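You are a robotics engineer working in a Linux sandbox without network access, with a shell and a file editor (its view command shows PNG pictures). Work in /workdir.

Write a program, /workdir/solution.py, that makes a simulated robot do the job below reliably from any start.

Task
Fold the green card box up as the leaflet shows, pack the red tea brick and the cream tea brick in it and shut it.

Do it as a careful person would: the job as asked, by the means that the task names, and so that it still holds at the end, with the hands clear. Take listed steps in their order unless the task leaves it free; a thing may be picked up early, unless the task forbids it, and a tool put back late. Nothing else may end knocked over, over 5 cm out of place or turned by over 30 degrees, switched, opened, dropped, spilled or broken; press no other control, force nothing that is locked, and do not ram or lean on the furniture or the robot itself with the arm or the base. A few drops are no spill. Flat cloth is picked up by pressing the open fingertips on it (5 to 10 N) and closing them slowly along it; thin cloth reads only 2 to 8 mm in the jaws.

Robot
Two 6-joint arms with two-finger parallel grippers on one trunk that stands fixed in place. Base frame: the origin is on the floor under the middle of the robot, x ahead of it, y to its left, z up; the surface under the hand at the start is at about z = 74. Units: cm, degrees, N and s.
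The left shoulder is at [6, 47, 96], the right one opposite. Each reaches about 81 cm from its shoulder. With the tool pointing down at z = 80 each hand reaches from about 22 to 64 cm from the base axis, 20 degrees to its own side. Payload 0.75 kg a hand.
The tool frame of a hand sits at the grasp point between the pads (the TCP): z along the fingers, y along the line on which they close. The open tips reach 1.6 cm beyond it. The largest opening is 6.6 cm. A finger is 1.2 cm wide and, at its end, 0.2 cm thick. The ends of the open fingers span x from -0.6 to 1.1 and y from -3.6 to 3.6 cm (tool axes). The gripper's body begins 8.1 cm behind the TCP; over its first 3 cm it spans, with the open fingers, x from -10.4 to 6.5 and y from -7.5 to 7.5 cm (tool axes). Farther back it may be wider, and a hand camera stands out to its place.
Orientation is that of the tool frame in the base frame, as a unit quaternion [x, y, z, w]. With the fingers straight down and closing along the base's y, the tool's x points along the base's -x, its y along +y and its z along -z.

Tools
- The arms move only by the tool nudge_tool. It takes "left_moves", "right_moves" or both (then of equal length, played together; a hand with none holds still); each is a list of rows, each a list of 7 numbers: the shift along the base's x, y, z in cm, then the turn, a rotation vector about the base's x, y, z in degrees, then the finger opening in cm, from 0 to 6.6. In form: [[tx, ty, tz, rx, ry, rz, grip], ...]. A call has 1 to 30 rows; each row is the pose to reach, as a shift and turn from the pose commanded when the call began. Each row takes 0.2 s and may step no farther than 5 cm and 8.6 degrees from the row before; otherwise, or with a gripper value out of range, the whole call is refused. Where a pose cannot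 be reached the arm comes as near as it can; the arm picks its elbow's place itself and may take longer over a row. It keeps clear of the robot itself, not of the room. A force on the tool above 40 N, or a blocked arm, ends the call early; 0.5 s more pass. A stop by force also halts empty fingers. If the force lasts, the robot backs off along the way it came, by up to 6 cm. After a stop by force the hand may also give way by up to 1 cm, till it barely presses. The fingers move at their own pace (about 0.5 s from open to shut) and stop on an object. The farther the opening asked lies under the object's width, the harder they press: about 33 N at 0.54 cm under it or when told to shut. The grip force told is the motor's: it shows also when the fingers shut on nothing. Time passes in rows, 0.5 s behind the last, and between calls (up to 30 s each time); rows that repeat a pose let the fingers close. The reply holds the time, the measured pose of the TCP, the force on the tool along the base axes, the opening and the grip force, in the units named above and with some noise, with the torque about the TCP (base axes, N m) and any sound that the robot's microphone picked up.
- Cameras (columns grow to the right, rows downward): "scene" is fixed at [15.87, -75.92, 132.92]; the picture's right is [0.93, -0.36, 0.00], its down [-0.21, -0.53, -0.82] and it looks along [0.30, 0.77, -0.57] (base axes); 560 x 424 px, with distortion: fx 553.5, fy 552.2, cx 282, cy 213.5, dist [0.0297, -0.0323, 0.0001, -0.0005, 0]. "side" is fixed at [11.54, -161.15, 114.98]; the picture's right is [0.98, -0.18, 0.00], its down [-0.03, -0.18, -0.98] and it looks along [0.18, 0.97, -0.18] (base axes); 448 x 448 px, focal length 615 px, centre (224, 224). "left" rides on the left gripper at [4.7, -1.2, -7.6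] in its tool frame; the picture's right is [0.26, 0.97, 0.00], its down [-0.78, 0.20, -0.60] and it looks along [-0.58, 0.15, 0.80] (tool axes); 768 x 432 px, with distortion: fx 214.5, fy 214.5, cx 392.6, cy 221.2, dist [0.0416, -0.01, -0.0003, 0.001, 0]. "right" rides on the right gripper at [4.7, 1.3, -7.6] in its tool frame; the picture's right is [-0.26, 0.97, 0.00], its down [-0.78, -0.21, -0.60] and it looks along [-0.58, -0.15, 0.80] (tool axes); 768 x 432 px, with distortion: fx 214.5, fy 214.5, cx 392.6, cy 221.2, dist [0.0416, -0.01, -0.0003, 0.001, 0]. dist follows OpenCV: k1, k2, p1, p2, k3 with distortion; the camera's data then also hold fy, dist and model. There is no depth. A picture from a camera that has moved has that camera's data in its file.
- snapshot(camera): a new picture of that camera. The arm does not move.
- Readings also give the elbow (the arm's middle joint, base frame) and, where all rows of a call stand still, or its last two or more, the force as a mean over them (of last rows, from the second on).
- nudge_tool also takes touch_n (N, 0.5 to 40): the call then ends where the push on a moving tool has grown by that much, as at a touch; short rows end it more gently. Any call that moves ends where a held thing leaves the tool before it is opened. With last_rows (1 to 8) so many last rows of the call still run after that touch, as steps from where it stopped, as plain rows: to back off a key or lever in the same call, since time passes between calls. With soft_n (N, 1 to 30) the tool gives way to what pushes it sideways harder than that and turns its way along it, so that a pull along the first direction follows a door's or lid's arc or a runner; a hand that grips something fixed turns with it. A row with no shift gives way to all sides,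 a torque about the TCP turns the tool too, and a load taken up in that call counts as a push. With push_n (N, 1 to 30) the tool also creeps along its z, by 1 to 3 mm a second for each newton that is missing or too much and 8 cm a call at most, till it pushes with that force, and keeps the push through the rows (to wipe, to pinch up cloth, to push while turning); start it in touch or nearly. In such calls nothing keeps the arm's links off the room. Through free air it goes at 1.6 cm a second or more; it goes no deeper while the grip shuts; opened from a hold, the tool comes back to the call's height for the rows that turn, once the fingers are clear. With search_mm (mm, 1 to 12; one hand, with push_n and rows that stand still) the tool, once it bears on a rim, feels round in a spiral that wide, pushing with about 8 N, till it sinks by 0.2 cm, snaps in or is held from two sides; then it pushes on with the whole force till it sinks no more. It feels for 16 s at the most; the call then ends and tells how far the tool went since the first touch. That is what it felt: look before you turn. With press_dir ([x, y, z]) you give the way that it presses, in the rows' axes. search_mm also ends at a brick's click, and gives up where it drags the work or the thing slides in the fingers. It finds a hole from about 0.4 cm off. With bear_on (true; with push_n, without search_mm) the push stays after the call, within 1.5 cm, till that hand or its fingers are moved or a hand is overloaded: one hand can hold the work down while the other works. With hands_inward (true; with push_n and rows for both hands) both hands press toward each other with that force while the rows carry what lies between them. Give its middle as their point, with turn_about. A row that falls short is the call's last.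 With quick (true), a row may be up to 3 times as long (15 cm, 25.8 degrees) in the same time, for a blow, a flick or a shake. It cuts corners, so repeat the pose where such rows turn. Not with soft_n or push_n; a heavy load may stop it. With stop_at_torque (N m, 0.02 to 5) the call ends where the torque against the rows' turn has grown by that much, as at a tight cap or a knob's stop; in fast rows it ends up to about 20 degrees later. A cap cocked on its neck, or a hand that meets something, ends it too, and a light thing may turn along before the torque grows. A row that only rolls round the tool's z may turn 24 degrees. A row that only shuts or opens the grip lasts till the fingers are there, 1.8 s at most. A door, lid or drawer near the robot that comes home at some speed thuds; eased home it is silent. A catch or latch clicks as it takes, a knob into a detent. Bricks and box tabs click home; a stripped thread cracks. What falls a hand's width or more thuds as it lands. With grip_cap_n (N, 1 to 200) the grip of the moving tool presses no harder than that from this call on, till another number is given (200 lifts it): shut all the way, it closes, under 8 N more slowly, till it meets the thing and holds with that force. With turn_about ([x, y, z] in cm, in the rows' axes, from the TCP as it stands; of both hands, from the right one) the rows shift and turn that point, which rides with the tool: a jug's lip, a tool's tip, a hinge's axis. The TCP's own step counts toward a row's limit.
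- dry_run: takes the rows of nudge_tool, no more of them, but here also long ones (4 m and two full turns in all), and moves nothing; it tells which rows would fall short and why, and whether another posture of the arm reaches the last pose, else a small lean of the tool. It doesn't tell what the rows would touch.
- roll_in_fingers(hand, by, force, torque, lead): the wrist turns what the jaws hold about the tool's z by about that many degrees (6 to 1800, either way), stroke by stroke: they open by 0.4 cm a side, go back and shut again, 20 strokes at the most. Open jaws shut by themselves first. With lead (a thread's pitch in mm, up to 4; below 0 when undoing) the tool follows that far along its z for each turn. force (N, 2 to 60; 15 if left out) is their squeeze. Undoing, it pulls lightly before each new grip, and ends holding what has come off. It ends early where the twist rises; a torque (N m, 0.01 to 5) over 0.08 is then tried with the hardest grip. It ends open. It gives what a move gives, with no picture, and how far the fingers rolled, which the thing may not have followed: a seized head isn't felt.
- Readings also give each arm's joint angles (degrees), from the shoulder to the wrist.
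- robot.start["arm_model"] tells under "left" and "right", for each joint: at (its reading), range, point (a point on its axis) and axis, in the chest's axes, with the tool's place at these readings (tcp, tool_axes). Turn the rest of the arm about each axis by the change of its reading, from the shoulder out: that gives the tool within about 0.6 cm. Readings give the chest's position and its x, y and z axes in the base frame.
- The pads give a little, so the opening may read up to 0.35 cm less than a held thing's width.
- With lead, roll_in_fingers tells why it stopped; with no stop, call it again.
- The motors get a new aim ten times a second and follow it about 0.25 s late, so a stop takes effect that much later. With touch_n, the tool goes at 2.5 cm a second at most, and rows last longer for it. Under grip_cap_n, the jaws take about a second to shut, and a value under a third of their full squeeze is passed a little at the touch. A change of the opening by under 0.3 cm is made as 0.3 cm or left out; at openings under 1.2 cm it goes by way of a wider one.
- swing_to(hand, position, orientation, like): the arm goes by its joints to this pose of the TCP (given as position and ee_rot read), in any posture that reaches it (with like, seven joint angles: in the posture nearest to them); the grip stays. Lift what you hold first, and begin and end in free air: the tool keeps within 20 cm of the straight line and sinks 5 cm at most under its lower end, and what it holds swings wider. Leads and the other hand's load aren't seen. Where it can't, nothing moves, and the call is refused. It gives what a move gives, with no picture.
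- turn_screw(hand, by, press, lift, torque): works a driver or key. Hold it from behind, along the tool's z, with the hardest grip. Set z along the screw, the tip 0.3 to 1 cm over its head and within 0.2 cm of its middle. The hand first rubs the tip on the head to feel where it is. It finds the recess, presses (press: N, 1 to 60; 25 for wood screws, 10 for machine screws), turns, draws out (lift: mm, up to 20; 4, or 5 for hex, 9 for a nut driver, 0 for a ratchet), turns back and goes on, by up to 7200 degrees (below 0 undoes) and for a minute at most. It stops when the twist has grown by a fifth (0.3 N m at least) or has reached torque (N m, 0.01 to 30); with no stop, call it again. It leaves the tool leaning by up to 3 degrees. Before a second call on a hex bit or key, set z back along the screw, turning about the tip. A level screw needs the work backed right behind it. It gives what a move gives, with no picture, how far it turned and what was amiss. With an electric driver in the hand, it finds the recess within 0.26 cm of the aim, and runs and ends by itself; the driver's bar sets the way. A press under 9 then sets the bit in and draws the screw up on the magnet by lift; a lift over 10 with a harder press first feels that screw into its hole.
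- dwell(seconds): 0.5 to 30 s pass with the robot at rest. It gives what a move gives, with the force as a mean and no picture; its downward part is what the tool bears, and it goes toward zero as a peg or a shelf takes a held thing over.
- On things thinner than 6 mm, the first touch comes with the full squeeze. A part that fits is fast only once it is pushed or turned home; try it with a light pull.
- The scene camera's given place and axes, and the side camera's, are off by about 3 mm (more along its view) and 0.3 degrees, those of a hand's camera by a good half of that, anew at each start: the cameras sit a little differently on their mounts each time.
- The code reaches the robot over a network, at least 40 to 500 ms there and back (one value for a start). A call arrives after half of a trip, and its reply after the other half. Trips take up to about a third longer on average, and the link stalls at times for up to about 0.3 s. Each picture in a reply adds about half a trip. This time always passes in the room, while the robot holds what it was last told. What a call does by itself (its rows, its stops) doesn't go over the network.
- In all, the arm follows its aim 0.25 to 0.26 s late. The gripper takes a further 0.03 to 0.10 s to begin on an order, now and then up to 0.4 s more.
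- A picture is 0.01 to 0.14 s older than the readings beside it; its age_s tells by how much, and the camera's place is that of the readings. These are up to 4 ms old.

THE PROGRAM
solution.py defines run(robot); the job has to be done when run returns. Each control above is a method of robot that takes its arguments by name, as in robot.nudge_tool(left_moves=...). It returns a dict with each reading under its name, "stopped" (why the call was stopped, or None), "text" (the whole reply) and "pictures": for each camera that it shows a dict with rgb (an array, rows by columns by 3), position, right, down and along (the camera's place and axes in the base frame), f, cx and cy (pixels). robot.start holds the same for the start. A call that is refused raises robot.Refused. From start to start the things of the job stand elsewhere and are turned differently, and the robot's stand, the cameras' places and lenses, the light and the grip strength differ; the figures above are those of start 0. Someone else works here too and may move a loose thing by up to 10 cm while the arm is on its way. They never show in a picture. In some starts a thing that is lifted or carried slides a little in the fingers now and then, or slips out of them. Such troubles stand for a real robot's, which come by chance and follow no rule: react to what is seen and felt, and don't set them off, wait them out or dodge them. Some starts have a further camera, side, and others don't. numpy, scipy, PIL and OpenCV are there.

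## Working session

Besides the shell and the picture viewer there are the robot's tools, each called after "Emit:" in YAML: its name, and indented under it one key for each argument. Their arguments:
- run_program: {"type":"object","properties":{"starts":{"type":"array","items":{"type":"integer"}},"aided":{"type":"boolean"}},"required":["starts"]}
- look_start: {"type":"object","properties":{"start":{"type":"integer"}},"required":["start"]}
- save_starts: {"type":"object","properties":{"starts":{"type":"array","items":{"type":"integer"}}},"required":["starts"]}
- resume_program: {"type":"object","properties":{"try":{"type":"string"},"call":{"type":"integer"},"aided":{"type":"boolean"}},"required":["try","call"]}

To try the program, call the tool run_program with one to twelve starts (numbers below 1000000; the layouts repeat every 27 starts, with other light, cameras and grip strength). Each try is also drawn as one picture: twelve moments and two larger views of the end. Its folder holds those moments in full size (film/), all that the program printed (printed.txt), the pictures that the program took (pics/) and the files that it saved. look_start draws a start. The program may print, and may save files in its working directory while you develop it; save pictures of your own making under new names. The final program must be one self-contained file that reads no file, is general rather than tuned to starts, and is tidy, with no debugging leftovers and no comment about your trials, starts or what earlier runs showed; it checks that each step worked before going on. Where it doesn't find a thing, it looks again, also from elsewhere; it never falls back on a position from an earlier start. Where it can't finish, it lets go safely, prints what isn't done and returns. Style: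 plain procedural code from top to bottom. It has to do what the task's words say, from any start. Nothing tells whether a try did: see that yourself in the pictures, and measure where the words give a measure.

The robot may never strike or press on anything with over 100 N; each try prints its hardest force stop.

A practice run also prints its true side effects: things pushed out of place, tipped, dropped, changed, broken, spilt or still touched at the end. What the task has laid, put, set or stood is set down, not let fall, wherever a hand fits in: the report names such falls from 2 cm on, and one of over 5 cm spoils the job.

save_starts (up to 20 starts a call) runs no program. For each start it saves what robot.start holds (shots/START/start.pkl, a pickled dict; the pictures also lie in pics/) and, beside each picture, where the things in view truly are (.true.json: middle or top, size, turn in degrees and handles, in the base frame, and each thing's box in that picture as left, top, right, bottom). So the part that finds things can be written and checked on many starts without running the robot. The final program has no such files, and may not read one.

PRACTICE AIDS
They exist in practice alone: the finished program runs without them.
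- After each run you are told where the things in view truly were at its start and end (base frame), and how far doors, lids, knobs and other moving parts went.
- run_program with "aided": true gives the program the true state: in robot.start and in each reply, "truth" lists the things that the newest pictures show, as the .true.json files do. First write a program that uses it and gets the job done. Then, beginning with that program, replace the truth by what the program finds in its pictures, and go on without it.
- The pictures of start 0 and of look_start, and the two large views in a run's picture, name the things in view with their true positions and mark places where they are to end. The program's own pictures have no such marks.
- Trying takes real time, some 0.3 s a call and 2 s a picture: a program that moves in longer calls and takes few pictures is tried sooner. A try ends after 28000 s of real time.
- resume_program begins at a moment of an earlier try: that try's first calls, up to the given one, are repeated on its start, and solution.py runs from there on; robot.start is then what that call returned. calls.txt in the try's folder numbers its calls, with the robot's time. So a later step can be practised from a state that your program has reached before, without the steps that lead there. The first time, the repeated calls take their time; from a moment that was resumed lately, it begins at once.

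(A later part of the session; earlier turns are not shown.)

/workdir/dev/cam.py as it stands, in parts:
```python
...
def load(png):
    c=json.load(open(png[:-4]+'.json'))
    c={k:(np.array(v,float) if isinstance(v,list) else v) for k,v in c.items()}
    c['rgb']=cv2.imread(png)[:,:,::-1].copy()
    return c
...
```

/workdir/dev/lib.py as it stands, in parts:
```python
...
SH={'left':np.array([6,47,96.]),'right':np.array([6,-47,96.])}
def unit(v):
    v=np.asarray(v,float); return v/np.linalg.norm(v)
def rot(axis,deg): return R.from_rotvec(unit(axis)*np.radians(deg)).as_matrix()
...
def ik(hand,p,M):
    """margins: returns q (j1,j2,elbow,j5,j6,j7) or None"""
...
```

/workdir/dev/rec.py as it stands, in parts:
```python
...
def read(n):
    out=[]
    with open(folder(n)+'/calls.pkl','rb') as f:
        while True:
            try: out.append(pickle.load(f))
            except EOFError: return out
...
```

```bash
cd /workdir; cat dev/vis.py dev/calib1.py; cat solution.py
```

```text
import numpy as np, cv2
from scipy.spatial.transform import Rotation as R
from scipy import ndimage
from lib import *
CARD=0.27
def mirror(half): return half+[(u,-v) for u,v in reversed(half)]
# name: parent, hinge point, hinge axis, outline (flat)
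PANELS={'base':(None,None,None,mirror([(-6.9,7.65),(6.92,7.65)])),
 'front':('base',(6.92,0),(0,-1),mirror([(6.92,7.65),(11.02,7.65)])),
 'top':('front',(11.02,0),(0,-1),mirror([(11.02,7.35),(11.7,7.35)])),
 'inner':('top',(11.7,0),(0,-1),mirror([(11.7,7.35),(15.75,7.1),(15.75,5.9),(16.05,5.8),(16.05,2.6),(15.75,2.5)])),
 'back':('base',(-6.9,0),(0,1),mirror([(-11.01,7.55),(-6.9,7.55)])),
 'lid':('back',(-11.01,0),(0,1),mirror([(-23.8,7.2),(-11.01,7.2)])),
 'flap':('lid',(-23.8,0),(0,1),mirror([(-27.0,5.55),(-23.8,6.7)]))}
for s,n in ((1,'+'),(-1,'-')):
    for name,parent,hp,ax,poly in (
        ('side','base',(0,7.65),(s,0),[(-6.57,7.65),(-6.57,11.8),(6.57,11.8),(6.57,7.65)]),
        ('fear','side'+n,(6.57,0),(0,-1),[(6.57,7.95),(6.57,11.6),(10.25,11.6),(12.05,10.6),(12.05,7.95)]),
        ('bear','side'+n,(-6.57,0),(0,1),[(-11.35,7.95),(-11.35,10.55),(-9.3,11.6),(-6.57,11.6),(-6.57,7.95)]),
        ('wing','lid',(0,7.2),(s,0),[(-23.0,7.2),(-21.75,10.55),(-15.1,10.55),(-13.8,9.93),(-12.7,9.15),(-11.9,8.3),(-11.45,7.2)])):
        PANELS[name+n]=(parent,(hp[0],s*hp[1]),ax,[(u,s*v) for u,v in poly][::s])
NAMES=list(PANELS); HINGES=NAMES[1:]
SLOTS=[[(6.25,s*2.4),(6.7,s*2.4),(6.7,s*6.0),(6.25,s*6.0)][::s] for s in (1,-1)]
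def rodr(v): return cv2.Rodrigues(np.asarray(v,float))[0]
def panel_frames(x):
    """x: x,y,yaw(deg), hinge angles"""
    Rs=[rodr([0,0,np.radians(x[2])])]; ts=[np.array([x[0],x[1],TABLE+CARD/2])]
    for k,n in enumerate(HINGES):
        par,hp,ax,_=PANELS[n]; j=NAMES.index(par); hp=np.array([*hp,0.])
        Q=rodr(np.array([*ax,0.])*np.radians(x[3+k]))
        Rs.append(Rs[j]@Q); ts.append(ts[j]+Rs[j]@(hp-Q@hp))
    return np.array(Rs),np.array(ts)
def inside(poly,P):
    poly=np.array(poly); a=poly; b=np.roll(poly,-1,0)
    x,y=P[:,0:1],P[:,1:2]
    dy=np.where(b[:,1]==a[:,1],1e-9,b[:,1]-a[:,1])
    return (((a[:,1]>y)!=(b[:,1]>y))&(x<a[:,0]+(y-a[:,1])*(b[:,0]-a[:,0])/dy)).sum(1)%2==1
def samples(step=0.4):
    out=[]; e=0
    for k,n in enumerate(NAMES):
        for poly in [PANELS[n][3]]+(SLOTS if k==0 else []):
            for a,b in zip(poly,poly[1:]+poly[:1]):
                a=np.array(a); b=np.array(b); L=np.linalg.norm(b-a); d=(b-a)/L; m=int(L/step); e+=1
                for f in (np.arange(m)+0.5)/max(m,1):
                    p=a+(b-a)*f; nrm=np.array([-d[1],d[0]])
                    if L>1 and min(f,1-f)*L<0.15: continue
                    if poly not in SLOTS and any(inside(PANELS[o][3],(p+0.03*nrm)[None])[0] for o in NAMES if o!=n and (PANELS[o][0]==n or PANELS[n][0]==o)): continue
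                    out.append([k,*p,*nrm,e])
    return np.array(out)
S=samples(); SK=S[:,0].astype(int)
def project(c,P):
    d=(P-c['p'])@c['R']; z=np.maximum(d[...,2],1e-3); x=d[...,0]/z; y=d[...,1]/z
    r2=np.minimum(x*x+y*y,4.6); k1,k2,p1,p2,k3=c['dist']; rad=1+k1*r2+k2*r2*r2+k3*r2**3
    return np.stack([c['cx']+c['f']*(x*rad+2*p1*x*y+p2*(r2+2*x*x)),c['cy']+c['fy']*(y*rad+p1*(r2+2*y*y)+2*p2*x*y)],-1)
def camera(pic):
    M=np.column_stack([pic['right'],pic['down'],pic['along']]); U,_,V=np.linalg.svd(M)
    return dict(p=np.array(pic['position'],float),R=U@V,f=pic['f'],fy=pic.get('fy',pic['f']),cx=pic['cx'],cy=pic['cy'],dist=pic.get('dist',np.zeros(5)))
def greenness(rgb):
    im=cv2.GaussianBlur(rgb.astype('f4'),(0,0),0.7)
    return (im[...,1]-0.5*(im[...,0]+im[...,2]))/(im[...,1]+12)
def hull_mask(c,shape,hulls,grow=3):
    m=np.zeros(shape,'u1')
    for H in hulls:
        i,j=np.triu_indices(len(H),1); f=np.linspace(0,1,7)[:,None,None]
        P=(H[i]*(1-f)+H[j]*f).reshape(-1,3); P=P[(P-c['p'])@c['R'][:,2]>0.3]
        if len(P)>2: cv2.fillConvexPoly(m,cv2.convexHull(np.clip(project(c,P),-3000,3000).astype('i4')),1)
    return cv2.dilate(m,np.ones((2*grow+1,)*2,'u1'))
def finger_hulls(g):
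    out=[]
    for s in (1,-1):
        sec=lambda z,x0,x1,y0,y1:[(x,s*(g/2+y),z) for x in(x0,x1) for y in (y0,y1)]
        out.append(np.array(sec(1.4,-0.1,1.05,-0.05,0.1)+sec(-4.0,-1.2,2.3,0.35,2.2)))
        out.append(np.array(sec(-4.0,-1.2,2.3,0.35,2.2)+sec(-5.0,-1.4,2.95,0.4,2.55)+sec(-6.3,-1.5,2.95,0.45,2.55)+sec(-8.3,-1,2.3,0.5,2.6)))
    return out
def edge_points(x,c,shape,mask=None):
    Rs,ts=panel_frames(x)
    loc=np.einsum('kji,kj->ki',Rs,c['p']-ts); side=np.sign(loc[:,2])
    L=np.column_stack([S[:,1:3],side[SK]*CARD/2])
    P=np.einsum('nij,nj->ni',Rs[SK],L)+ts[SK]
    N=np.einsum('nij,nj->ni',Rs[SK][:,:,:2],S[:,3:5]); T=np.cross(Rs[SK][:,:,2],N)
    uv=project(c,P); t=project(c,P+0.05*T)-uv; o=project(c,P+0.05*N)-uv
    n=np.column_stack([-t[:,1],t[:,0]]); n/=np.linalg.norm(n,axis=1,keepdims=True)+1e-9
    w=(n*o).sum(1); n*=np.sign(w)[:,None]
    ok=((P-c['p'])@c['R'][:,2]>1.5)&(uv>3).all(1)&(uv<np.array(shape[::-1])-4).all(1)&(np.abs(w)>0.05*0.9)
    for k,name in enumerate(NAMES):
        q=(P-ts[k])@Rs[k]; cz=loc[k,2]-side[k]*CARD/2; qz=q[:,2]-side[k]*CARD/2
        m=ok&(SK!=k)&(qz*cz<-0.02*abs(cz))
        if m.any():
            f=(cz/(cz-qz[m]))[:,None]; ok[np.where(m)[0][inside(PANELS[name][3],loc[k,:2]+(q[m,:2]-loc[k,:2])*f)]]=False
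    if mask is not None:
        i=np.where(ok)[0]; ok[i[mask[uv[i,1].astype(int),uv[i,0].astype(int)]>0]]=False
    i=np.where(ok)[0]
    return i,L[i],uv[i],n[i]
def search(G,mask,uv,n,reach,thr):
    st=0.5 if reach<12 else 1.0; k=int(round(1.5/st))
    d=np.arange(-reach-2.5,reach+2.6,st)
    Q=(uv[:,None]+d[None,:,None]*n[:,None]).astype('f4')
    g=cv2.remap(G,Q[...,0],Q[...,1],cv2.INTER_LINEAR,borderMode=cv2.BORDER_REPLICATE)
    bad=cv2.remap(mask,Q[...,0],Q[...,1],cv2.INTER_NEAREST,borderMode=cv2.BORDER_CONSTANT,borderValue=1)>0
    fall=g[:,:-2*k]-g[:,2*k:]; d=d[k:-k]
    fall[bad[:,:-2*k]|bad[:,2*k:]]=0
    peak=np.zeros_like(fall,bool); peak[:,1:-1]=(fall[:,1:-1]>=fall[:,:-2])&(fall[:,1:-1]>fall[:,2:])&(fall[:,1:-1]>thr)&(g[:,1:-2*k-1]>1.5*thr)
    sc=np.where(peak,np.minimum(fall,2.5*thr)*np.exp(-0.7*(d/reach)**2),0)
    j=np.clip(sc.argmax(1),1,len(d)-2); r=np.arange(len(uv)); found=sc[r,j]>0
    a,b,c=fall[r,j-1],fall[r,j],fall[r,j+1]
    return d[j]+st*np.clip(0.5*(a-c)/np.minimum(a-2*b+c,-1e-6),-0.5,0.5),found
def draw(rgb,x,c,mask=None):
    im=np.ascontiguousarray(rgb[:,:,::-1]).copy()
    if mask is not None: im[(mask>0)&(cv2.erode(mask,np.ones((3,3),'u1'))==0)]=(255,128,0)
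    for p in edge_points(x,c,rgb.shape[:2],mask)[2]: cv2.circle(im,(int(p[0]*16),int(p[1]*16)),16,(0,0,255),-1,cv2.LINE_AA,4)
    return im
import sys; sys.path.insert(0,'/workdir/dev')
from vis import *; from rec import *
poses=pickle.load(open('/workdir/dev/poses.pkl','rb'))
def fitcam(G,mask,x,c0,d0,sched):
    d=d0.copy(); Rs,ts=panel_frames(x)
    cam=lambda d: dict(c0,p=c0['p']+d[:3],R=rodr(np.radians(d[3:]))@c0['R'])
    W=np.diag(1/np.array([1.5,1.5,1.5,5,5,5])**2)
    for reach in sched:
        i,L,uv,n=edge_points(x,cam(d),G.shape,mask)
        off,f=search(G,mask,uv,n,reach,0.05)
        P=(np.einsum('nij,nj->ni',Rs[SK[i]],L)+ts[SK[i]])
        J=np.stack([((project(cam(d+e*1e-3),P)-uv)*n).sum(1)/1e-3 for e in np.eye(6)],1)
        s=np.zeros(6); sig=max(reach/3,0.6)
        for it in range(4):
            w=f/(1+((off-J@s)/sig)**2)**2/sig**2/4
            s=np.linalg.solve(J.T@(w[:,None]*J)+W,J.T@(w*off)-W@d)
        d=d+s
    r=off-J@s
    return d,cam(d),(f&(abs(r)<1.2)).sum(),len(r),(i,r,f,J.T@(w[:,None]*J),L,uv,n,off)
if __name__=='__main__':
  for run in sys.argv[1:]:
    C=read(run); s=int(run.split('_')[1]); x=np.zeros(3+len(HINGES)); x[:3]=poses[s][0],poses[s][1],np.degrees(poses[s][2])
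    out=[]; ims=[]; rng=np.random.default_rng(0)
    for k,(name,kw,r) in enumerate(C):
        if name!='snapshot': last=r; continue
        h=kw['camera']; pic=unpack(r)['pictures'][h]; c0=camera(pic); G=greenness(pic['rgb'])
        p=np.array(last[h+'_position']); M=R.from_quat(last[h+'_ee_rot']).as_matrix()
        mask=hull_mask(c0,G.shape,[p+H@M.T for H in finger_hulls(last[h+'_grip_width'])],6)
        best=None
        for t in range(8):
            d0=np.zeros(6); d0[3:]=rng.normal(0,3,3)*(t>0)
            res=fitcam(G,mask,x,c0,d0,[50,40,30,20,12,8,5,3,3])
            if best is None or res[2]>best[2]: best=res
            if best[2]>0.8*best[3]: break
        out.append((h,last,c0,best))
        ims.append(draw(pic['rgb'],x,best[1],mask))
    print(run,[(o[3][2],o[3][3]) for o in out])
    pickle.dump(out,open(f'/workdir/dev/cal_{run}.pkl','wb'))
  cv2.imwrite('/workdir/v.png',np.vstack([np.hstack([ims[i],ims[i+22]]) for i in (1,6)]))
import sys; sys.path.insert(0,'/workdir/dev')
from lib import *; from rec import Rec
def run(robot):
    robot=Rec(robot)
    b=Bot(robot)
    c,a=boxpose(robot.start['truth'])
    rng=np.random.default_rng(int(c[0]*10))
    for h,sg in (('left',1),('right',-1)):
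        o='right' if h=='left' else 'left'
        b.go(o,[38,-sg*32,98],lean(sg*30,10),say=False)
        n=0
        while n<22:
            p=np.array([rng.uniform(36,54),sg*rng.uniform(-5,14),rng.uniform(82,90)])
            M=lean(-sg*rng.uniform(10,110),rng.uniform(0,50),rng.uniform(-110,110))
            q=ik(h,p,M)
            if q is None or q[1]>66 or q[2]<22 or abs(q[4])<15 or q[4]>110 or abs(q[3])>100 or abs(q[5])>150: continue
            cam=p+M@[4.7,0,-7.6]; al=M@[-0.58,0,0.8]
            if al[2]>-0.55: continue
            hit=cam+al*(74-cam[2])/al[2]
            if np.linalg.norm(hit[:2]-c[:2])>12 or (p+M@[-10.4,0,-12])[0]>64: continue
            b.go(h,p,M,hold=2,say=False); b.snap(h); n+=1
        if h=='left': b.go(h,[38,32,98],lean(-30,10),say=False)
```

View /workdir/start0/pics/000_scene.png

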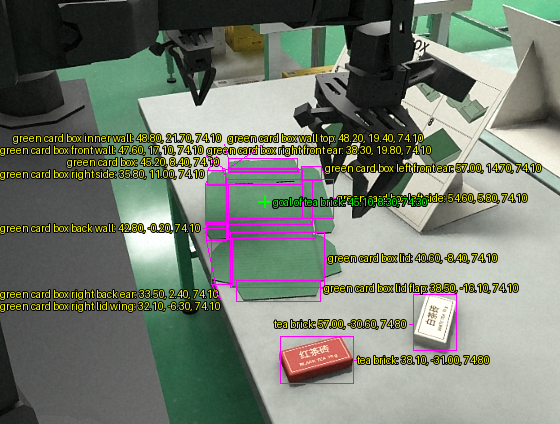

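```bash
cd /workdir; cat dev/show.py dev/calib2.py; ls runs/011_start22 runs/011_start22/film runs/008_start22; python -c "
import json;print(json.dumps(json.load(open('shots/0/pics/000_scene.true.json')))[:3000])" 2>/dev/null || ls shots/0 shots/0/pics
```

```text
import sys; sys.path.insert(0,'/workdir/dev')
from rec import *
# show.py RUN cams idx... [-s scale] [-c cols] [-r x0,y0,x1,y1] [-f firstcall]
a=sys.argv[1:]
def opt(k,d):
    if k in a:
        i=a.index(k); v=a[i+1]; del a[i:i+2]; return v
    return d
sc=float(opt('-s',1)); cols=int(opt('-c',2)); crop=opt('-r',None); out=opt('-o','/workdir/v.png'); first=int(opt('-f',0)); last=int(opt('-l',99999))
L=[(n,x) for n,x in enumerate(read(a[0])) if x[0]=='snapshot' and x[1]['camera'] in a[1].split(',') and first<=n<=last]
if a[2:]: L=[(n,x) for n,x in L if str(n) in a[2:]]
ims=[]
for n,x in L:
    cam=x[1]['camera']; im=unpack(x[2])['pictures'][cam]['rgb'][:,:,::-1]
    if cam in('left','right'): im=im[::-1,::-1]
    if crop: x0,y0,x1,y1=map(int,crop.split(',')); im=im[y0:y1,x0:x1]
    im=cv2.resize(im,None,fx=sc,fy=sc,interpolation=cv2.INTER_CUBIC if sc>1 else cv2.INTER_AREA)
    cv2.putText(im,f'#{n}',(4,16),0,0.55,(0,255,255),2); ims.append(im)
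H=max(i.shape[0] for i in ims); Wd=max(i.shape[1] for i in ims)
ims=[cv2.copyMakeBorder(i,0,H-i.shape[0],0,Wd-i.shape[1],0) for i in ims]
while len(ims)%cols: ims.append(ims[0]*0)
cv2.imwrite(out,np.vstack([np.hstack(ims[i:i+cols]) for i in range(0,len(ims),cols)]))
print([n for n,x in L])
import sys; sys.path.insert(0,'/workdir/dev')
from vis import *; from rec import *
import collections
poses=pickle.load(open('/workdir/dev/poses.pkl','rb'))
acc=collections.defaultdict(list)
for run in ['11_22','11_15']:
    s=int(run.split('_')[1]); x=np.zeros(3+len(HINGES)); x[:3]=poses[s][0],poses[s][1],np.degrees(poses[s][2]); Rs,ts=panel_frames(x)
    for h,last,c0,(d,c,a,b,(i,r,f,H,L,uv,n,off)) in pickle.load(open(f'/workdir/dev/cal_{run}.pkl','rb')):
        P=L@Rs[0].T+ts[0]; N=S[i,3:5]@Rs[0][:,:2].T
        k=((project(c,P+0.01*N)-project(c,P))*n).sum(1)/0.01
        for j in np.where(f&(k>7))[0]:
            sg=1 if S[i[j],2]>=0 else -1
            acc[NAMES[SK[i[j]]].strip('+-'),round(S[i[j],3],2),round(S[i[j],4]*sg,2),round(float(S[i[j],1:3]@S[i[j],3:5]),2)].append((r[j]/k[j],S[i[j],1],abs(S[i[j],2])))
for k in sorted(acc):
    a=np.array(acc[k]); t=a[:,1:]@np.array([-k[2],k[1]]); lo=t<=np.median(t)
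    print(k[0],[float(z) for z in k[1:]],len(a),'d %.3f'%np.median(a[:,0]),'mad %.3f'%np.median(abs(a[:,0]-np.median(a[:,0]))),'halves',np.round([np.median(a[lo,0]),np.median(a[~lo,0]) if (~lo).any() else 0],2))
runs/008_start22:
calls.pkl
calls.txt
film
film.png
pics
printed.txt
solution.py

runs/011_start22:
calls.pkl
calls.txt
film
film.png
pics
printed.txt
solution.py

runs/011_start22/film:
00_0s.png
01_12s.png
02_26s.png
03_40s.png
04_51s.png
05_65s.png
06_80s.png
07_92s.png
08_108s.png
09_122s.png
10_138s.png
11_149s.png
{"time_s": 0.0, "things": [{"name": "green card box", "centre": [45.2, 8.4, 74.1], "size": [15.3, 13.8, 0.3], "yaw": 165.0, "tilt": 0, "foot_top_z": [74.0, 74.3], "box": [226, 179, 312, 224]}, {"name": "tea brick", "centre": [38.1, -31.0, 74.8], "size": [9.0, 4.4, 1.7], "yaw": -2.0, "tilt": 0, "foot_top_z": [74.0, 75.7], "box": [280, 336, 353, 383]}, {"name": "green card box inside", "top": [45.1, 8.3, 74.3], "size": [12.6, 10.1], "yaw": 165.0}, {"name": "tea brick", "centre": [57.0, -30.6, 74.8], "size": [9.0, 4.4, 1.7], "yaw": 46.0, "tilt": 0, "foot_top_z": [74.0, 75.7], "box": [413, 294, 456, 350]}, {"name": "green card box right side", "centre": [35.8, 11.0, 74.1], "moves": "turns", "axis": [0.26, 0.96, 0.0], "pivot": [37.8, 10.5, 74.1], "now": 0.0, "shut_open": [90.0, 0.0], "box": [205, 184, 228, 224]}, {"name": "green card box right front ear", "centre": [38.3, 19.8, 74.1], "handles": [[39.2, 21.6, 74.1]], "moves": "turns", "axis": [0.96, -0.26, 0.0], "pivot": [37.5, 17.3, 74.1], "now": -0.0, "shut_open": [90.0, 0.0], "box": [207, 170, 225, 185]}, {"name": "green card box right back ear", "centre": [33.5, 2.4, 74.1], "handles": [[33.4, 0.6, 74.1]], "moves": "turns", "axis": [-0.96, 0.26, 0.0], "pivot": [34.0, 4.7, 74.1], "now": 0.0, "shut_open":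 [90.0, 0.0], "box": [206, 222, 226, 240]}, {"name": "green card box front wall", "centre": [47.6, 17.1, 74.1], "moves": "turns", "axis": [0.96, -0.26, 0.0], "pivot": [47.0, 15.1, 74.1], "now": -0.0, "shut_open": [90.0, 0.0], "box": [225, 169, 302, 184]}, {"name": "green card box back wall", "centre": [42.8, -0.2, 74.1], "moves": "turns", "axis": [-0.96, 0.26, 0.0], "pivot": [43.4, 1.8, 74.1], "now": -0.0, "shut_open": [90.0, 0.0], "box": [228, 218, 315, 238]}, {"name": "green card box wall top", "centre": [48.2, 19.4, 74.1], "moves": "turns", "axis": [0.96, -0.26, 0.0], "pivot": [48.1, 19.0, 74.1], "now": -0.0, "shut_open": [90.0, 0.0], "box": [228, 168, 298, 172]}, {"name": "green card box inner wall", "centre": [48.8, 21.7, 74.1], "handles": [[49.1, 22.8, 74.1]], "moves": "turns", "axis": [0.96, -0.26, 0.0], "pivot": [48.3, 19.7, 74.1], "now": 0.0, "shut_open": [90.0, 0.0], "box": [228, 158, 297, 171]}, {"name": "green card box right lid wing", "centre": [32.1, -6.3, 74.1], "handles": [[30.9, -6.9, 74.1]], "moves": "turns", "axis": [0.26, 0.96, 0.0], "pivot": [33.6, -6.5, 74.1], "now": 0.0, "shut_open": [90.0, 0.0], "box": [211, 239, 232, 284]}, {"name": "green card box lid", "centre": [40.6, -8.4, 74.1], "moves": "turns", "axis": [-0.96, 0.26, 0.0], "pivot": [42.3, -2.2, 74.1], "now": 0.0, "shut_open": [90.0, 0.0], "box": [230, 232, 324, 287]}, {"name": "green card box left side", "centre": [54.6, 5.8, 74.1], "moves": "turns", "axis": [-0.26, -0.96, 0.0], "pivot": [52.6, 6.4, 74.1], "now": 0.0, "shut_open": [90.0, 0.0], "box": [302, 179, 333, 218]}, {"name": "green card box lid flap", "centre": [38.5, -16.1, 74.1], "handles": [[38.2, -16.9, 74.1]], "moves": "turns", "axis": [-0.96, 0.26, 0.0], "p
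```

View /workdir/start0/pics/000_side.png

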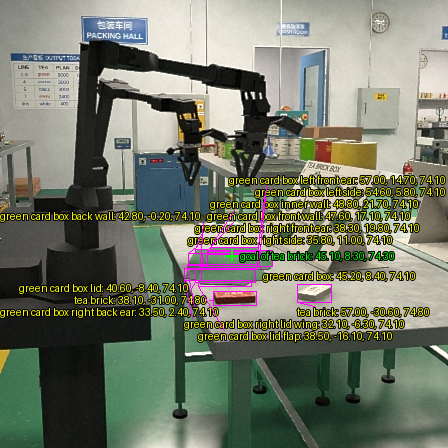

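View /workdir/start0/pics/000_left.png

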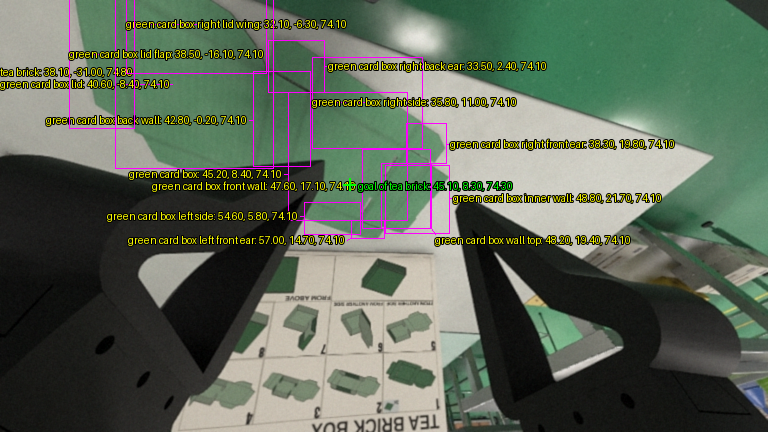

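```bash
cd /workdir; python - <<'E'
import sys; sys.path.insert(0,'dev')
from rec import *
C=read('11_22'); s=C[0][2]
print(s.keys())
import pprint; pprint.pprint(s['arm_model'],width=200)
print(s['left_joint angles'] if 'left_joint angles' in s else [k for k in s])
print(C[2][2]['text']); print({k:v for k,v in C[2][2].items() if k not in('text','pictures','truth')})
E
```

```text
dict_keys(['stopped', 'text', 'time_s', 'left_position', 'left_ee_rot', 'left_ft_force', 'left_wrist_torque', 'left_grip_width', 'left_finger_force', 'left_joint angles', 'left_elbow', 'right_position', 'right_ee_rot', 'right_ft_force', 'right_wrist_torque', 'right_grip_width', 'right_finger_force', 'right_joint angles', 'right_elbow', 'chest position', 'chest axes', 'truth', 'pictures', 'arm_model'])
{'left': {'at': [54.7, 31.23, 0.0, 49.23, 0.02, 100.87, 54.36],
          'axis': [[0.0, 0.0, -1.0], [0.8162, 0.5778, 0.0], [0.0, 0.0, 0.0], [0.8162, 0.5778, 0.0], [-0.5698, 0.8049, -0.1657], [0.8162, 0.5778, -0.0004], [0.0138, -0.0188, 0.9997]],
          'point': [[6.0, 47.0, -4.8], [6.0, 47.0, 0.0], [6.0, 47.0, 0.0], [17.93, 30.15, 22.56], [29.33, 14.05, 25.88], [35.03, 6.0, 27.54], [34.88, 6.2, 17.06]],
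          'range': [[-175.0, 175.0], [-104.0, 70.0], [0.0, 0.0], [2.0, 178.0], [-175.0, 175.0], [-105.0, 126.0], [-175.0, 175.0]],
          'slides': [False, False, False, False, False, False, False],
          'tcp': [34.76, 6.38, 7.57],
          'tool_axes': [[-0.9999, 0.0051, 0.0131], [0.0053, 0.9998, 0.0187], [-0.013, 0.0188, -0.9997]]},
 'right': {'at': [25.51, 17.49, 0.0, 82.57, -0.06, 81.31, 25.26],
           'axis': [[0.0, 0.0, 1.0], [-0.4307, 0.9025, 0.0], [0.0, 0.0, 0.0], [-0.4307, 0.9025, 0.0], [0.8886, 0.424, -0.1746], [-0.4308, 0.9024, -0.001], [-0.0211, -0.0111, -0.9997]],
           'point': [[6.0, -47.0, -4.8], [6.0, -47.0, 0.0], [6.0, -47.0, 0.0], [19.26, -40.67, 26.82], [37.04, -32.19, 23.33], [45.92, -27.95, 21.58], [45.7, -28.07, 11.11]],
           'range': [[-175.0, 175.0], [-104.0, 70.0], [0.0, 0.0], [2.0, 178.0], [-175.0, 175.0], [-105.0, 126.0], [-175.0, 175.0]],
           'slides': [False, False, False, False, False, False, False],
           'tcp': [45.51, -28.17, 1.62],
           'tool_axes': [[-0.9998, -0.0036, 0.0203], [-0.0039, 0.9999, -0.0111], [-0.0203, -0.0111, -0.9997]]}}
[54.7, 31.2, 0.0, 49.2, 0.0, 100.9, 54.4]
time_s: 5.0
left_position: [51.18, 12.92, 83.18]
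left_ee_rot: [0.65, 0.748, -0.101, 0.085]
left_ft_force: [-6.7, 3.4, 0.3]
left_mean force: [-6.05, 3.41, 0.47]
left_wrist_torque: [-0.05, 0.0, 0.07]
left_grip_width: 6.6
left_finger_force: 0.0
left_joint angles: [32.5, 45.4, 0.0, 64.9, 14.6, 62.4, -55.5]
left_elbow: [27.51, 33.32, 112.8]
right_position: [38.29, -31.78, 98.01]
right_ee_rot: [-0.255, 0.963, 0.027, 0.079]
right_ft_force: [3.1, 1.8, 1.1]
right_mean force: [3.34, 1.97, 0.54]
right_wrist_torque: [-0.06, 0.01, -0.01]
right_grip_width: 6.6
right_finger_force: 0.1
right_joint angles: [24.4, -4.3, 0.0, 111.0, 1.7, 63.8, -5.9]
right_elbow: [9.39, -45.5, 126.41]
left joints allow a turn about the tool's z of: [120.0, -230.0]
chest position: [0.02, 0.01, 96.01]
chest axes: [[1.0, 0.0, 0.0], [0.0, 1.0, 0.0], [0.0, 0.0, 1.0]]
{'stopped': None, 'time_s': 5.0, 'left_position': [51.18, 12.92, 83.18], 'left_ee_rot': [0.65, 0.748, -0.101, 0.085], 'left_ft_force': [-6.7, 3.4, 0.3], 'left_mean force': [-6.05, 3.41, 0.47], 'left_wrist_torque': [-0.05, 0.0, 0.07], 'left_grip_width': 6.6, 'left_finger_force': 0.0, 'left_joint angles': [32.5, 45.4, 0.0, 64.9, 14.6, 62.4, -55.5], 'left_elbow': [27.51, 33.32, 112.8], 'right_position': [38.29, -31.78, 98.01], 'right_ee_rot': [-0.255, 0.963, 0.027, 0.079], 'right_ft_force': [3.1, 1.8, 1.1], 'right_mean force': [3.34, 1.97, 0.54], 'right_wrist_torque': [-0.06, 0.01, -0.01], 'right_grip_width': 6.6, 'right_finger_force': 0.1, 'right_joint angles': [24.4, -4.3, 0.0, 111.0, 1.7, 63.8, -5.9], 'right_elbow': [9.39, -45.5, 126.41], "left joints allow a turn about the tool's z of": [120.0, -230.0], 'chest position': [0.02, 0.01, 96.01], 'chest axes': [[1.0, 0.0, 0.0], [0.0, 1.0, 0.0], [0.0, 0.0, 1.0]]}
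```

```bash
cd /workdir; cat > dev/calib3.py <<'E'
import sys; sys.path.insert(0,'/workdir/dev')
from vis import *; from rec import *
np.set_printoptions(precision=2,suppress=True,linewidth=200)
def chain(h,p,M):
    q=ik(h,p,M); S0=SH[h]
    A=rot([0,0,1],q[0]); a=np.radians(90-q[1]-11.31)
    el=S0+A@np.array([np.cos(a),0,np.sin(a)])*30.59
    w=p-20*M[:,2]; fa=unit(w-el); y=A[:,1]; y5=rot(fa,q[3])@y
    return q,np.array([[0,0,1.],y,y,fa,y5,M[:,2]]),np.array([S0,S0,el,w,w,w])
def gravity(ax,pt,p,M):
    el,w=pt[2],pt[3]
    ms=[(0.79,pt[0]+(el-pt[0])*0.7,1),(0.32,el+(w-el)*0.35,2),(0.41,el+(w-el)*0.85,3),(0.115,w+4.5*M[:,2],4),(0.45,w+10*M[:,2]-1.0*M[:,0],5)]
    return np.array([sum(np.cross((c-pt[j])/100,[0,0,-9.81*m])@ax[j] for m,c,l in ms if l>=j) for j in range(6)])
def data(run,h):
    out=[]; qp=None
    for hh,last,c0,(d,c,a,b,ex) in pickle.load(open(f'/workdir/dev/cal_{run}.pkl','rb')):
        if hh!=h: continue
        p=np.array(last[h+'_position']); M=R.from_quat(last[h+'_ee_rot']).as_matrix()
        q,ax,pt=chain(h,p,M)
        J=np.vstack([np.cross(ax,c0['p']-pt).T*np.pi/180,ax.T])
        Jc=np.zeros((6,6)); Jc[:3,:3]=M; Jc[3:,3:]=M
        out.append(dict(q=q,J=J,Jc=Jc,d=d,H=ex[3],tau=gravity(ax,pt,p,M),dq=np.sign(q-qp) if qp is not None else q*0,ok=a>0.55*b,p=p,M=M,c0=c0,c=c,F=last[h+'_ft_force']))
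        qp=q
    return out
if __name__=='__main__':
  for run in ['11_22','11_15']:
    for h in ['left','right']:
        D=[x for x in data(run,h) if x['ok']]
        print(run,h,len(D))
        for x in D: print(x['q'].round(0),x['tau'],x['dq'],'e',np.linalg.solve(x['J'],x['d']),'sd',np.sqrt(np.diag(np.linalg.inv(x['J'].T@x['H']@x['J'])))) if run=='11_22' and h=='left' else 0
        for name,feat in [('off',lambda x:[x['J']]),('off+cam',lambda x:[x['J'],x['Jc']]),('off+cam+grav',lambda x:[x['J'],x['Jc'],x['J']*x['tau']]),('off+cam+grav+dq',lambda x:[x['J'],x['Jc'],x['J']*x['tau'],x['J']*x['dq']]),('off+cam+grav+sgn',lambda x:[x['J'],x['Jc'],x['J']*x['tau'],x['J']*np.tanh(x['tau']/0.05)])]:
            A=[np.hstack(feat(x)) for x in D]; W=np.diag(1/np.array([.1,.1,.1,.3,.3,.3])**2)
            n=A[0].shape[1]; pr=np.r_[[3]*6,[.3]*3,[.3]*3,[3]*12][:n]
            s=np.linalg.solve(sum(a.T@W@a for a in A)+np.diag(1/pr**2),sum(a.T@W@x['d'] for a,x in zip(A,D)))
            r=np.array([x['d']-a@s for a,x in zip(A,D)])
            print(f'{name:18s}',r.std(0),s)
E
python dev/calib3.py
```

```text
11_22 left 22
[-33.  45.  65. -15.  62.  55.] [ 0.    7.55  2.93  0.13  0.08 -0.  ] [-0.  0.  0. -0.  0.  0.] e [-0.64 -0.02 -0.39  1.33  0.1  -1.59] sd [0.18 0.34 0.47 0.39 0.37 0.34]
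[-45.  31.  79.  -1.  70. -23.] [ 0.    6.6   2.89 -0.01  0.04 -0.  ] [-1. -1.  1.  1.  1. -1.] e [ 0.07  0.23 -0.82  0.42  0.19 -0.48] sd [0.36 0.31 0.61 0.49 0.56 0.5 ]
[-33.  34.  83. -29.  59.   8.] [ 0.    6.74  2.8   0.17  0.05 -0.02] [ 1.  1.  1. -1. -1.  1.] e [-0.58  0.28 -0.79  1.29 -0.01 -1.81] sd [0.24 0.29 0.52 0.34 0.5  0.47]
[-48.  36.  76. -10.  56.  -9.] [ 0.    7.03  2.94  0.06  0.14 -0.01] [-1.  1. -1.  1. -1. -1.] e [-0.11  0.28 -0.95  0.55  0.49 -0.74] sd [0.25 0.28 0.65 0.43 0.68 0.45]
[-56.  33.  81.  13.  54. -32.] [ 0.    6.8   2.9  -0.1   0.13  0.  ] [-1. -1.  1.  1. -1. -1.] e [-0.39 -0.08 -0.11  1.09 -0.48 -0.89] sd [0.23 0.24 0.46 0.45 0.41 0.52]
[-45.  21. 105.  -1.  37. -31.] [ 0.    5.59  2.62 -0.01  0.18 -0.01] [ 1. -1.  1. -1. -1.  1.] e [-0.34 -0.16 -0.01  0.95 -0.51 -0.83] sd [0.17 0.13 0.32 0.39 0.38 0.45]
[-44.  46.  55.  -5.  67.  92.] [0.   7.71 3.07 0.08 0.1  0.01] [ 1.  1. -1. -1.  1.  1.] e [-0.83 -0.01 -0.39  1.66  0.22 -1.71] sd [0.24 0.63 1.12 0.44 0.81 0.34]
[-51.  36.  82. -18.  41. -54.] [ 0.    6.92  2.87  0.06  0.18 -0.02] [-1. -1.  1. -1. -1. -1.] e [-0.42  0.2  -0.76  1.66  0.21 -1.76] sd [0.12 0.23 0.56 0.43 0.57 0.49]
[-50.  54.  37.  -1.  89.  17.] [ 0.    8.08  3.06  0.02  0.04 -0.  ] [ 1.  1. -1.  1.  1.  1.] e [-0.77  1.46 -3.05  1.42  1.37 -1.79] sd [0.36 0.91 1.79 0.51 1.19 0.48]
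[-46.  39.  64.  -3.  76.  55.] [ 0.    7.24  2.98  0.06  0.04 -0.  ] [ 1. -1.  1. -1. -1.  1.] e [-0.59  0.23 -0.68  1.1   0.3  -1.4 ] sd [0.31 0.47 0.87 0.43 0.73 0.42]
[-58.  26. 105.  33.  30.  23.] [ 0.    5.87  2.5  -0.08  0.14  0.02] [-1. -1.  1.  1. -1. -1.] e [-0.51 -0.1  -0.3  -0.06  0.15  0.02] sd [0.24 0.12 0.28 1.05 0.33 1.15]
[-46.  36.  85.  14.  27.  68.] [ 0.    6.95  2.85 -0.01  0.26  0.02] [ 1.  1. -1. -1. -1.  1.] e [-0.94  0.16 -1.02  1.67  1.34 -1.73] sd [0.26 0.29 0.7  0.97 0.85 1.  ]
[-49.  40.  70.  -6.  67. -15.] [ 0.    7.23  2.92  0.03  0.08 -0.01] [-1.  1. -1. -1.  1. -1.] e [-0.06  0.39 -1.16  0.47  0.51 -0.66] sd [0.29 0.33 0.77 0.47 0.76 0.36]
[-50.  46.  57.  12.  63.  52.] [ 0.    7.74  3.09 -0.05  0.14  0.01] [-1.  1. -1.  1. -1.  1.] e [-0.49  0.59 -1.43  0.87  0.8  -0.8 ] sd [0.23 0.46 0.91 0.47 0.66 0.5 ]
[-45.  61.  24.  -5.  93.  80.] [0.   8.32 3.03 0.09 0.02 0.  ] [ 1.  1. -1. -1.  1.  1.] e [-0.55  3.48 -7.19  1.07  3.91 -1.63] sd [0.24 2.36 4.61 0.4  2.62 0.17]
[ -55.   40.   80.   21.   35. -124.] [ 0.    7.13  2.79 -0.12  0.16 -0.02] [-1. -1.  1.  1. -1. -1.] e [-0.24  0.01 -0.4   0.88  0.01 -0.58] sd [0.13 0.15 0.35 0.5  0.35 0.48]
[-48.  41.  70.   1.  67. -70.] [ 0.    7.25  2.84 -0.05  0.03 -0.  ] [ 1.  1. -1. -1.  1.  1.] e [-0.57  0.5  -1.1   1.66  0.3  -1.58] sd [0.14 0.23 0.45 0.26 0.37 0.24]
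[-35.  40.  87. -63.  54.   6.] [ 0.    6.89  2.54  0.26 -0.11 -0.03] [ 1. -1.  1. -1. -1.  1.] e [-0.38  0.21 -0.7   1.47 -0.08 -2.09] sd [0.13 0.15 0.37 0.33 0.34 0.47]
[ -60.   43.   65.   18.   58. -129.] [ 0.    7.46  2.98 -0.16  0.08 -0.02] [-1.  1. -1.  1.  1. -1.] e [-0.46  0.35 -0.9   1.54  0.39 -1.19] sd [0.32 0.24 0.44 0.74 0.37 0.72]
[-57.  29.  97.  23.  41.  -2.] [ 0.    6.18  2.61 -0.09  0.13  0.01] [ 1. -1.  1.  1. -1.  1.] e [-0.47  0.05 -0.41  0.67  0.   -0.65] sd [0.18 0.1  0.26 0.58 0.33 0.66]
[-52.  28.  87. -12.  46. -37.] [ 0.    6.43  2.94  0.04  0.19 -0.01] [ 1. -1. -1. -1.  1. -1.] e [-0.41 -0.06 -0.1   1.17 -0.5  -1.15] sd [0.19 0.19 0.4  0.39 0.42 0.35]
[-50.  53.  47.   1.  75.  47.] [0.   8.05 3.06 0.02 0.08 0.  ] [ 1.  1. -1.  1.  1.  1.] e [-0.59  1.38 -2.87  1.08  1.64 -1.25] sd [0.25 0.63 1.25 0.42 0.92 0.45]
off                [0.14 0.15 0.06 0.3  0.28 0.21] [-0.48  0.14 -0.55  1.12  0.05 -1.23]
off+cam            [0.1  0.13 0.07 0.23 0.23 0.16] [-0.51  0.11 -0.32  1.3  -0.09 -1.33 -0.16  0.01 -0.1   0.27 -0.04 -0.01]
off+cam+grav       [0.1  0.12 0.07 0.23 0.24 0.12] [-0.52 -0.3   1.12  1.33 -0.13 -1.34 -0.16  0.01 -0.07  0.28 -0.03 -0.01  0.    0.06 -0.52 -0.75  0.93  2.66]
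off+cam+grav+dq    [0.09 0.1  0.07 0.23 0.23 0.15] [-0.5  -0.01  0.41  1.32 -0.22 -1.32 -0.11  0.01 -0.17  0.27 -0.   -0.01  0.    0.04 -0.31 -1.26  1.2   2.71 -0.09  0.02  0.06 -0.09  0.06 -0.08]
off+cam+grav+sgn   [0.1  0.11 0.07 0.23 0.24 0.12] [-0.52 -0.19  0.64  1.33 -0.17 -1.32 -0.16  0.01 -0.06  0.28 -0.04 -0.01  0.    0.07 -0.57 -0.98  0.38  0.07  0.   -0.19  0.64  0.08  0.15  0.5 ]
11_22 right 22
off                [0.12 0.12 0.09 0.27 0.23 0.11] [-0.98 -0.07  0.22  1.93  0.22 -1.43]
off+cam            [0.08 0.07 0.09 0.18 0.24 0.09] [-0.89 -0.2   0.21  1.86  0.28 -1.23  0.1  -0.12  0.12 -0.19  0.06 -0.  ]
off+cam+grav       [0.08 0.07 0.08 0.15 0.24 0.09] [-0.89  0.39 -0.35  1.89  0.34 -1.24  0.1  -0.13  0.06 -0.16  0.07 -0.    0.   -0.07  0.2   0.38 -1.35  0.39]
off+cam+grav+dq    [0.08 0.07 0.08 0.14 0.24 0.09] [-0.9   0.24 -0.1   1.89  0.3  -1.25  0.1  -0.12  0.04 -0.17  0.09 -0.    0.   -0.05  0.11  0.24 -1.13  0.48 -0.02 -0.01  0.02 -0.01  0.06  0.  ]
off+cam+grav+sgn   [0.08 0.07 0.08 0.15 0.24 0.09] [-0.89  0.2  -0.21  1.89  0.35 -1.24  0.1  -0.13  0.06 -0.16  0.08 -0.    0.   -0.07  0.22 -0.01 -1.09  0.01  0.    0.2  -0.21  0.04 -0.05  0.14]
11_15 left 22
off                [0.22 0.18 0.07 0.18 0.24 0.18] [-0.4   0.34 -0.97  1.7   1.3  -1.39]
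off+cam            [0.1  0.12 0.07 0.17 0.24 0.16] [-0.61  1.06 -1.39  1.8   0.99 -1.65  0.29  0.08 -0.47  0.13 -0.08 -0.03]
off+cam+grav       [0.1  0.11 0.07 0.17 0.26 0.16] [-0.61  1.3  -0.15  1.85  0.98 -1.66  0.3   0.08 -0.51  0.13 -0.08 -0.03  0.   -0.02 -0.45 -0.89  0.05  0.87]
off+cam+grav+dq    [0.1  0.11 0.06 0.17 0.26 0.16] [-0.6   1.48  0.38  1.85  0.99 -1.64  0.3   0.07 -0.51  0.13 -0.06 -0.03  0.   -0.05 -0.63 -1.24 -0.35  0.6   0.02  0.02 -0.05 -0.03 -0.07  0.05]
off+cam+grav+sgn   [0.1  0.11 0.07 0.17 0.26 0.15] [-0.61  0.66 -0.12  1.85  1.02 -1.66  0.3   0.08 -0.51  0.12 -0.07 -0.03  0.   -0.03 -0.41 -0.11  0.4  -0.02  0.    0.66 -0.12 -0.08 -0.1   0.22]
11_15 right 22
off                [0.11 0.15 0.1  0.29 0.26 0.11] [ 0.1   0.28 -0.01 -0.68 -0.25 -2.73]
off+cam            [0.1  0.09 0.09 0.18 0.2  0.09] [ 0.18  0.03  0.13 -0.85 -0.11 -2.48 -0.   -0.15  0.17 -0.22 -0.24 -0.  ]
off+cam+grav       [0.09 0.09 0.08 0.19 0.22 0.09] [ 0.18  0.12 -1.41 -0.84 -0.19 -2.49 -0.01 -0.15  0.19 -0.22 -0.24 -0.    0.   -0.02  0.57  0.11  0.2   0.31]
off+cam+grav+dq    [0.08 0.08 0.08 0.19 0.22 0.11] [ 0.17 -0.02 -1.39 -0.84 -0.17 -2.49 -0.03 -0.15  0.23 -0.22 -0.24 -0.01  0.   -0.01  0.57  0.1   0.31  0.2   0.04 -0.01  0.    0.01 -0.    0.01]
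off+cam+grav+sgn   [0.09 0.08 0.08 0.2  0.22 0.09] [ 0.18  0.09 -0.8  -0.84 -0.14 -2.49 -0.01 -0.16  0.17 -0.21 -0.22 -0.01  0.   -0.03  0.64  0.3   0.89  0.02  0.    0.09 -0.8  -0.03 -0.18  0.08]
```

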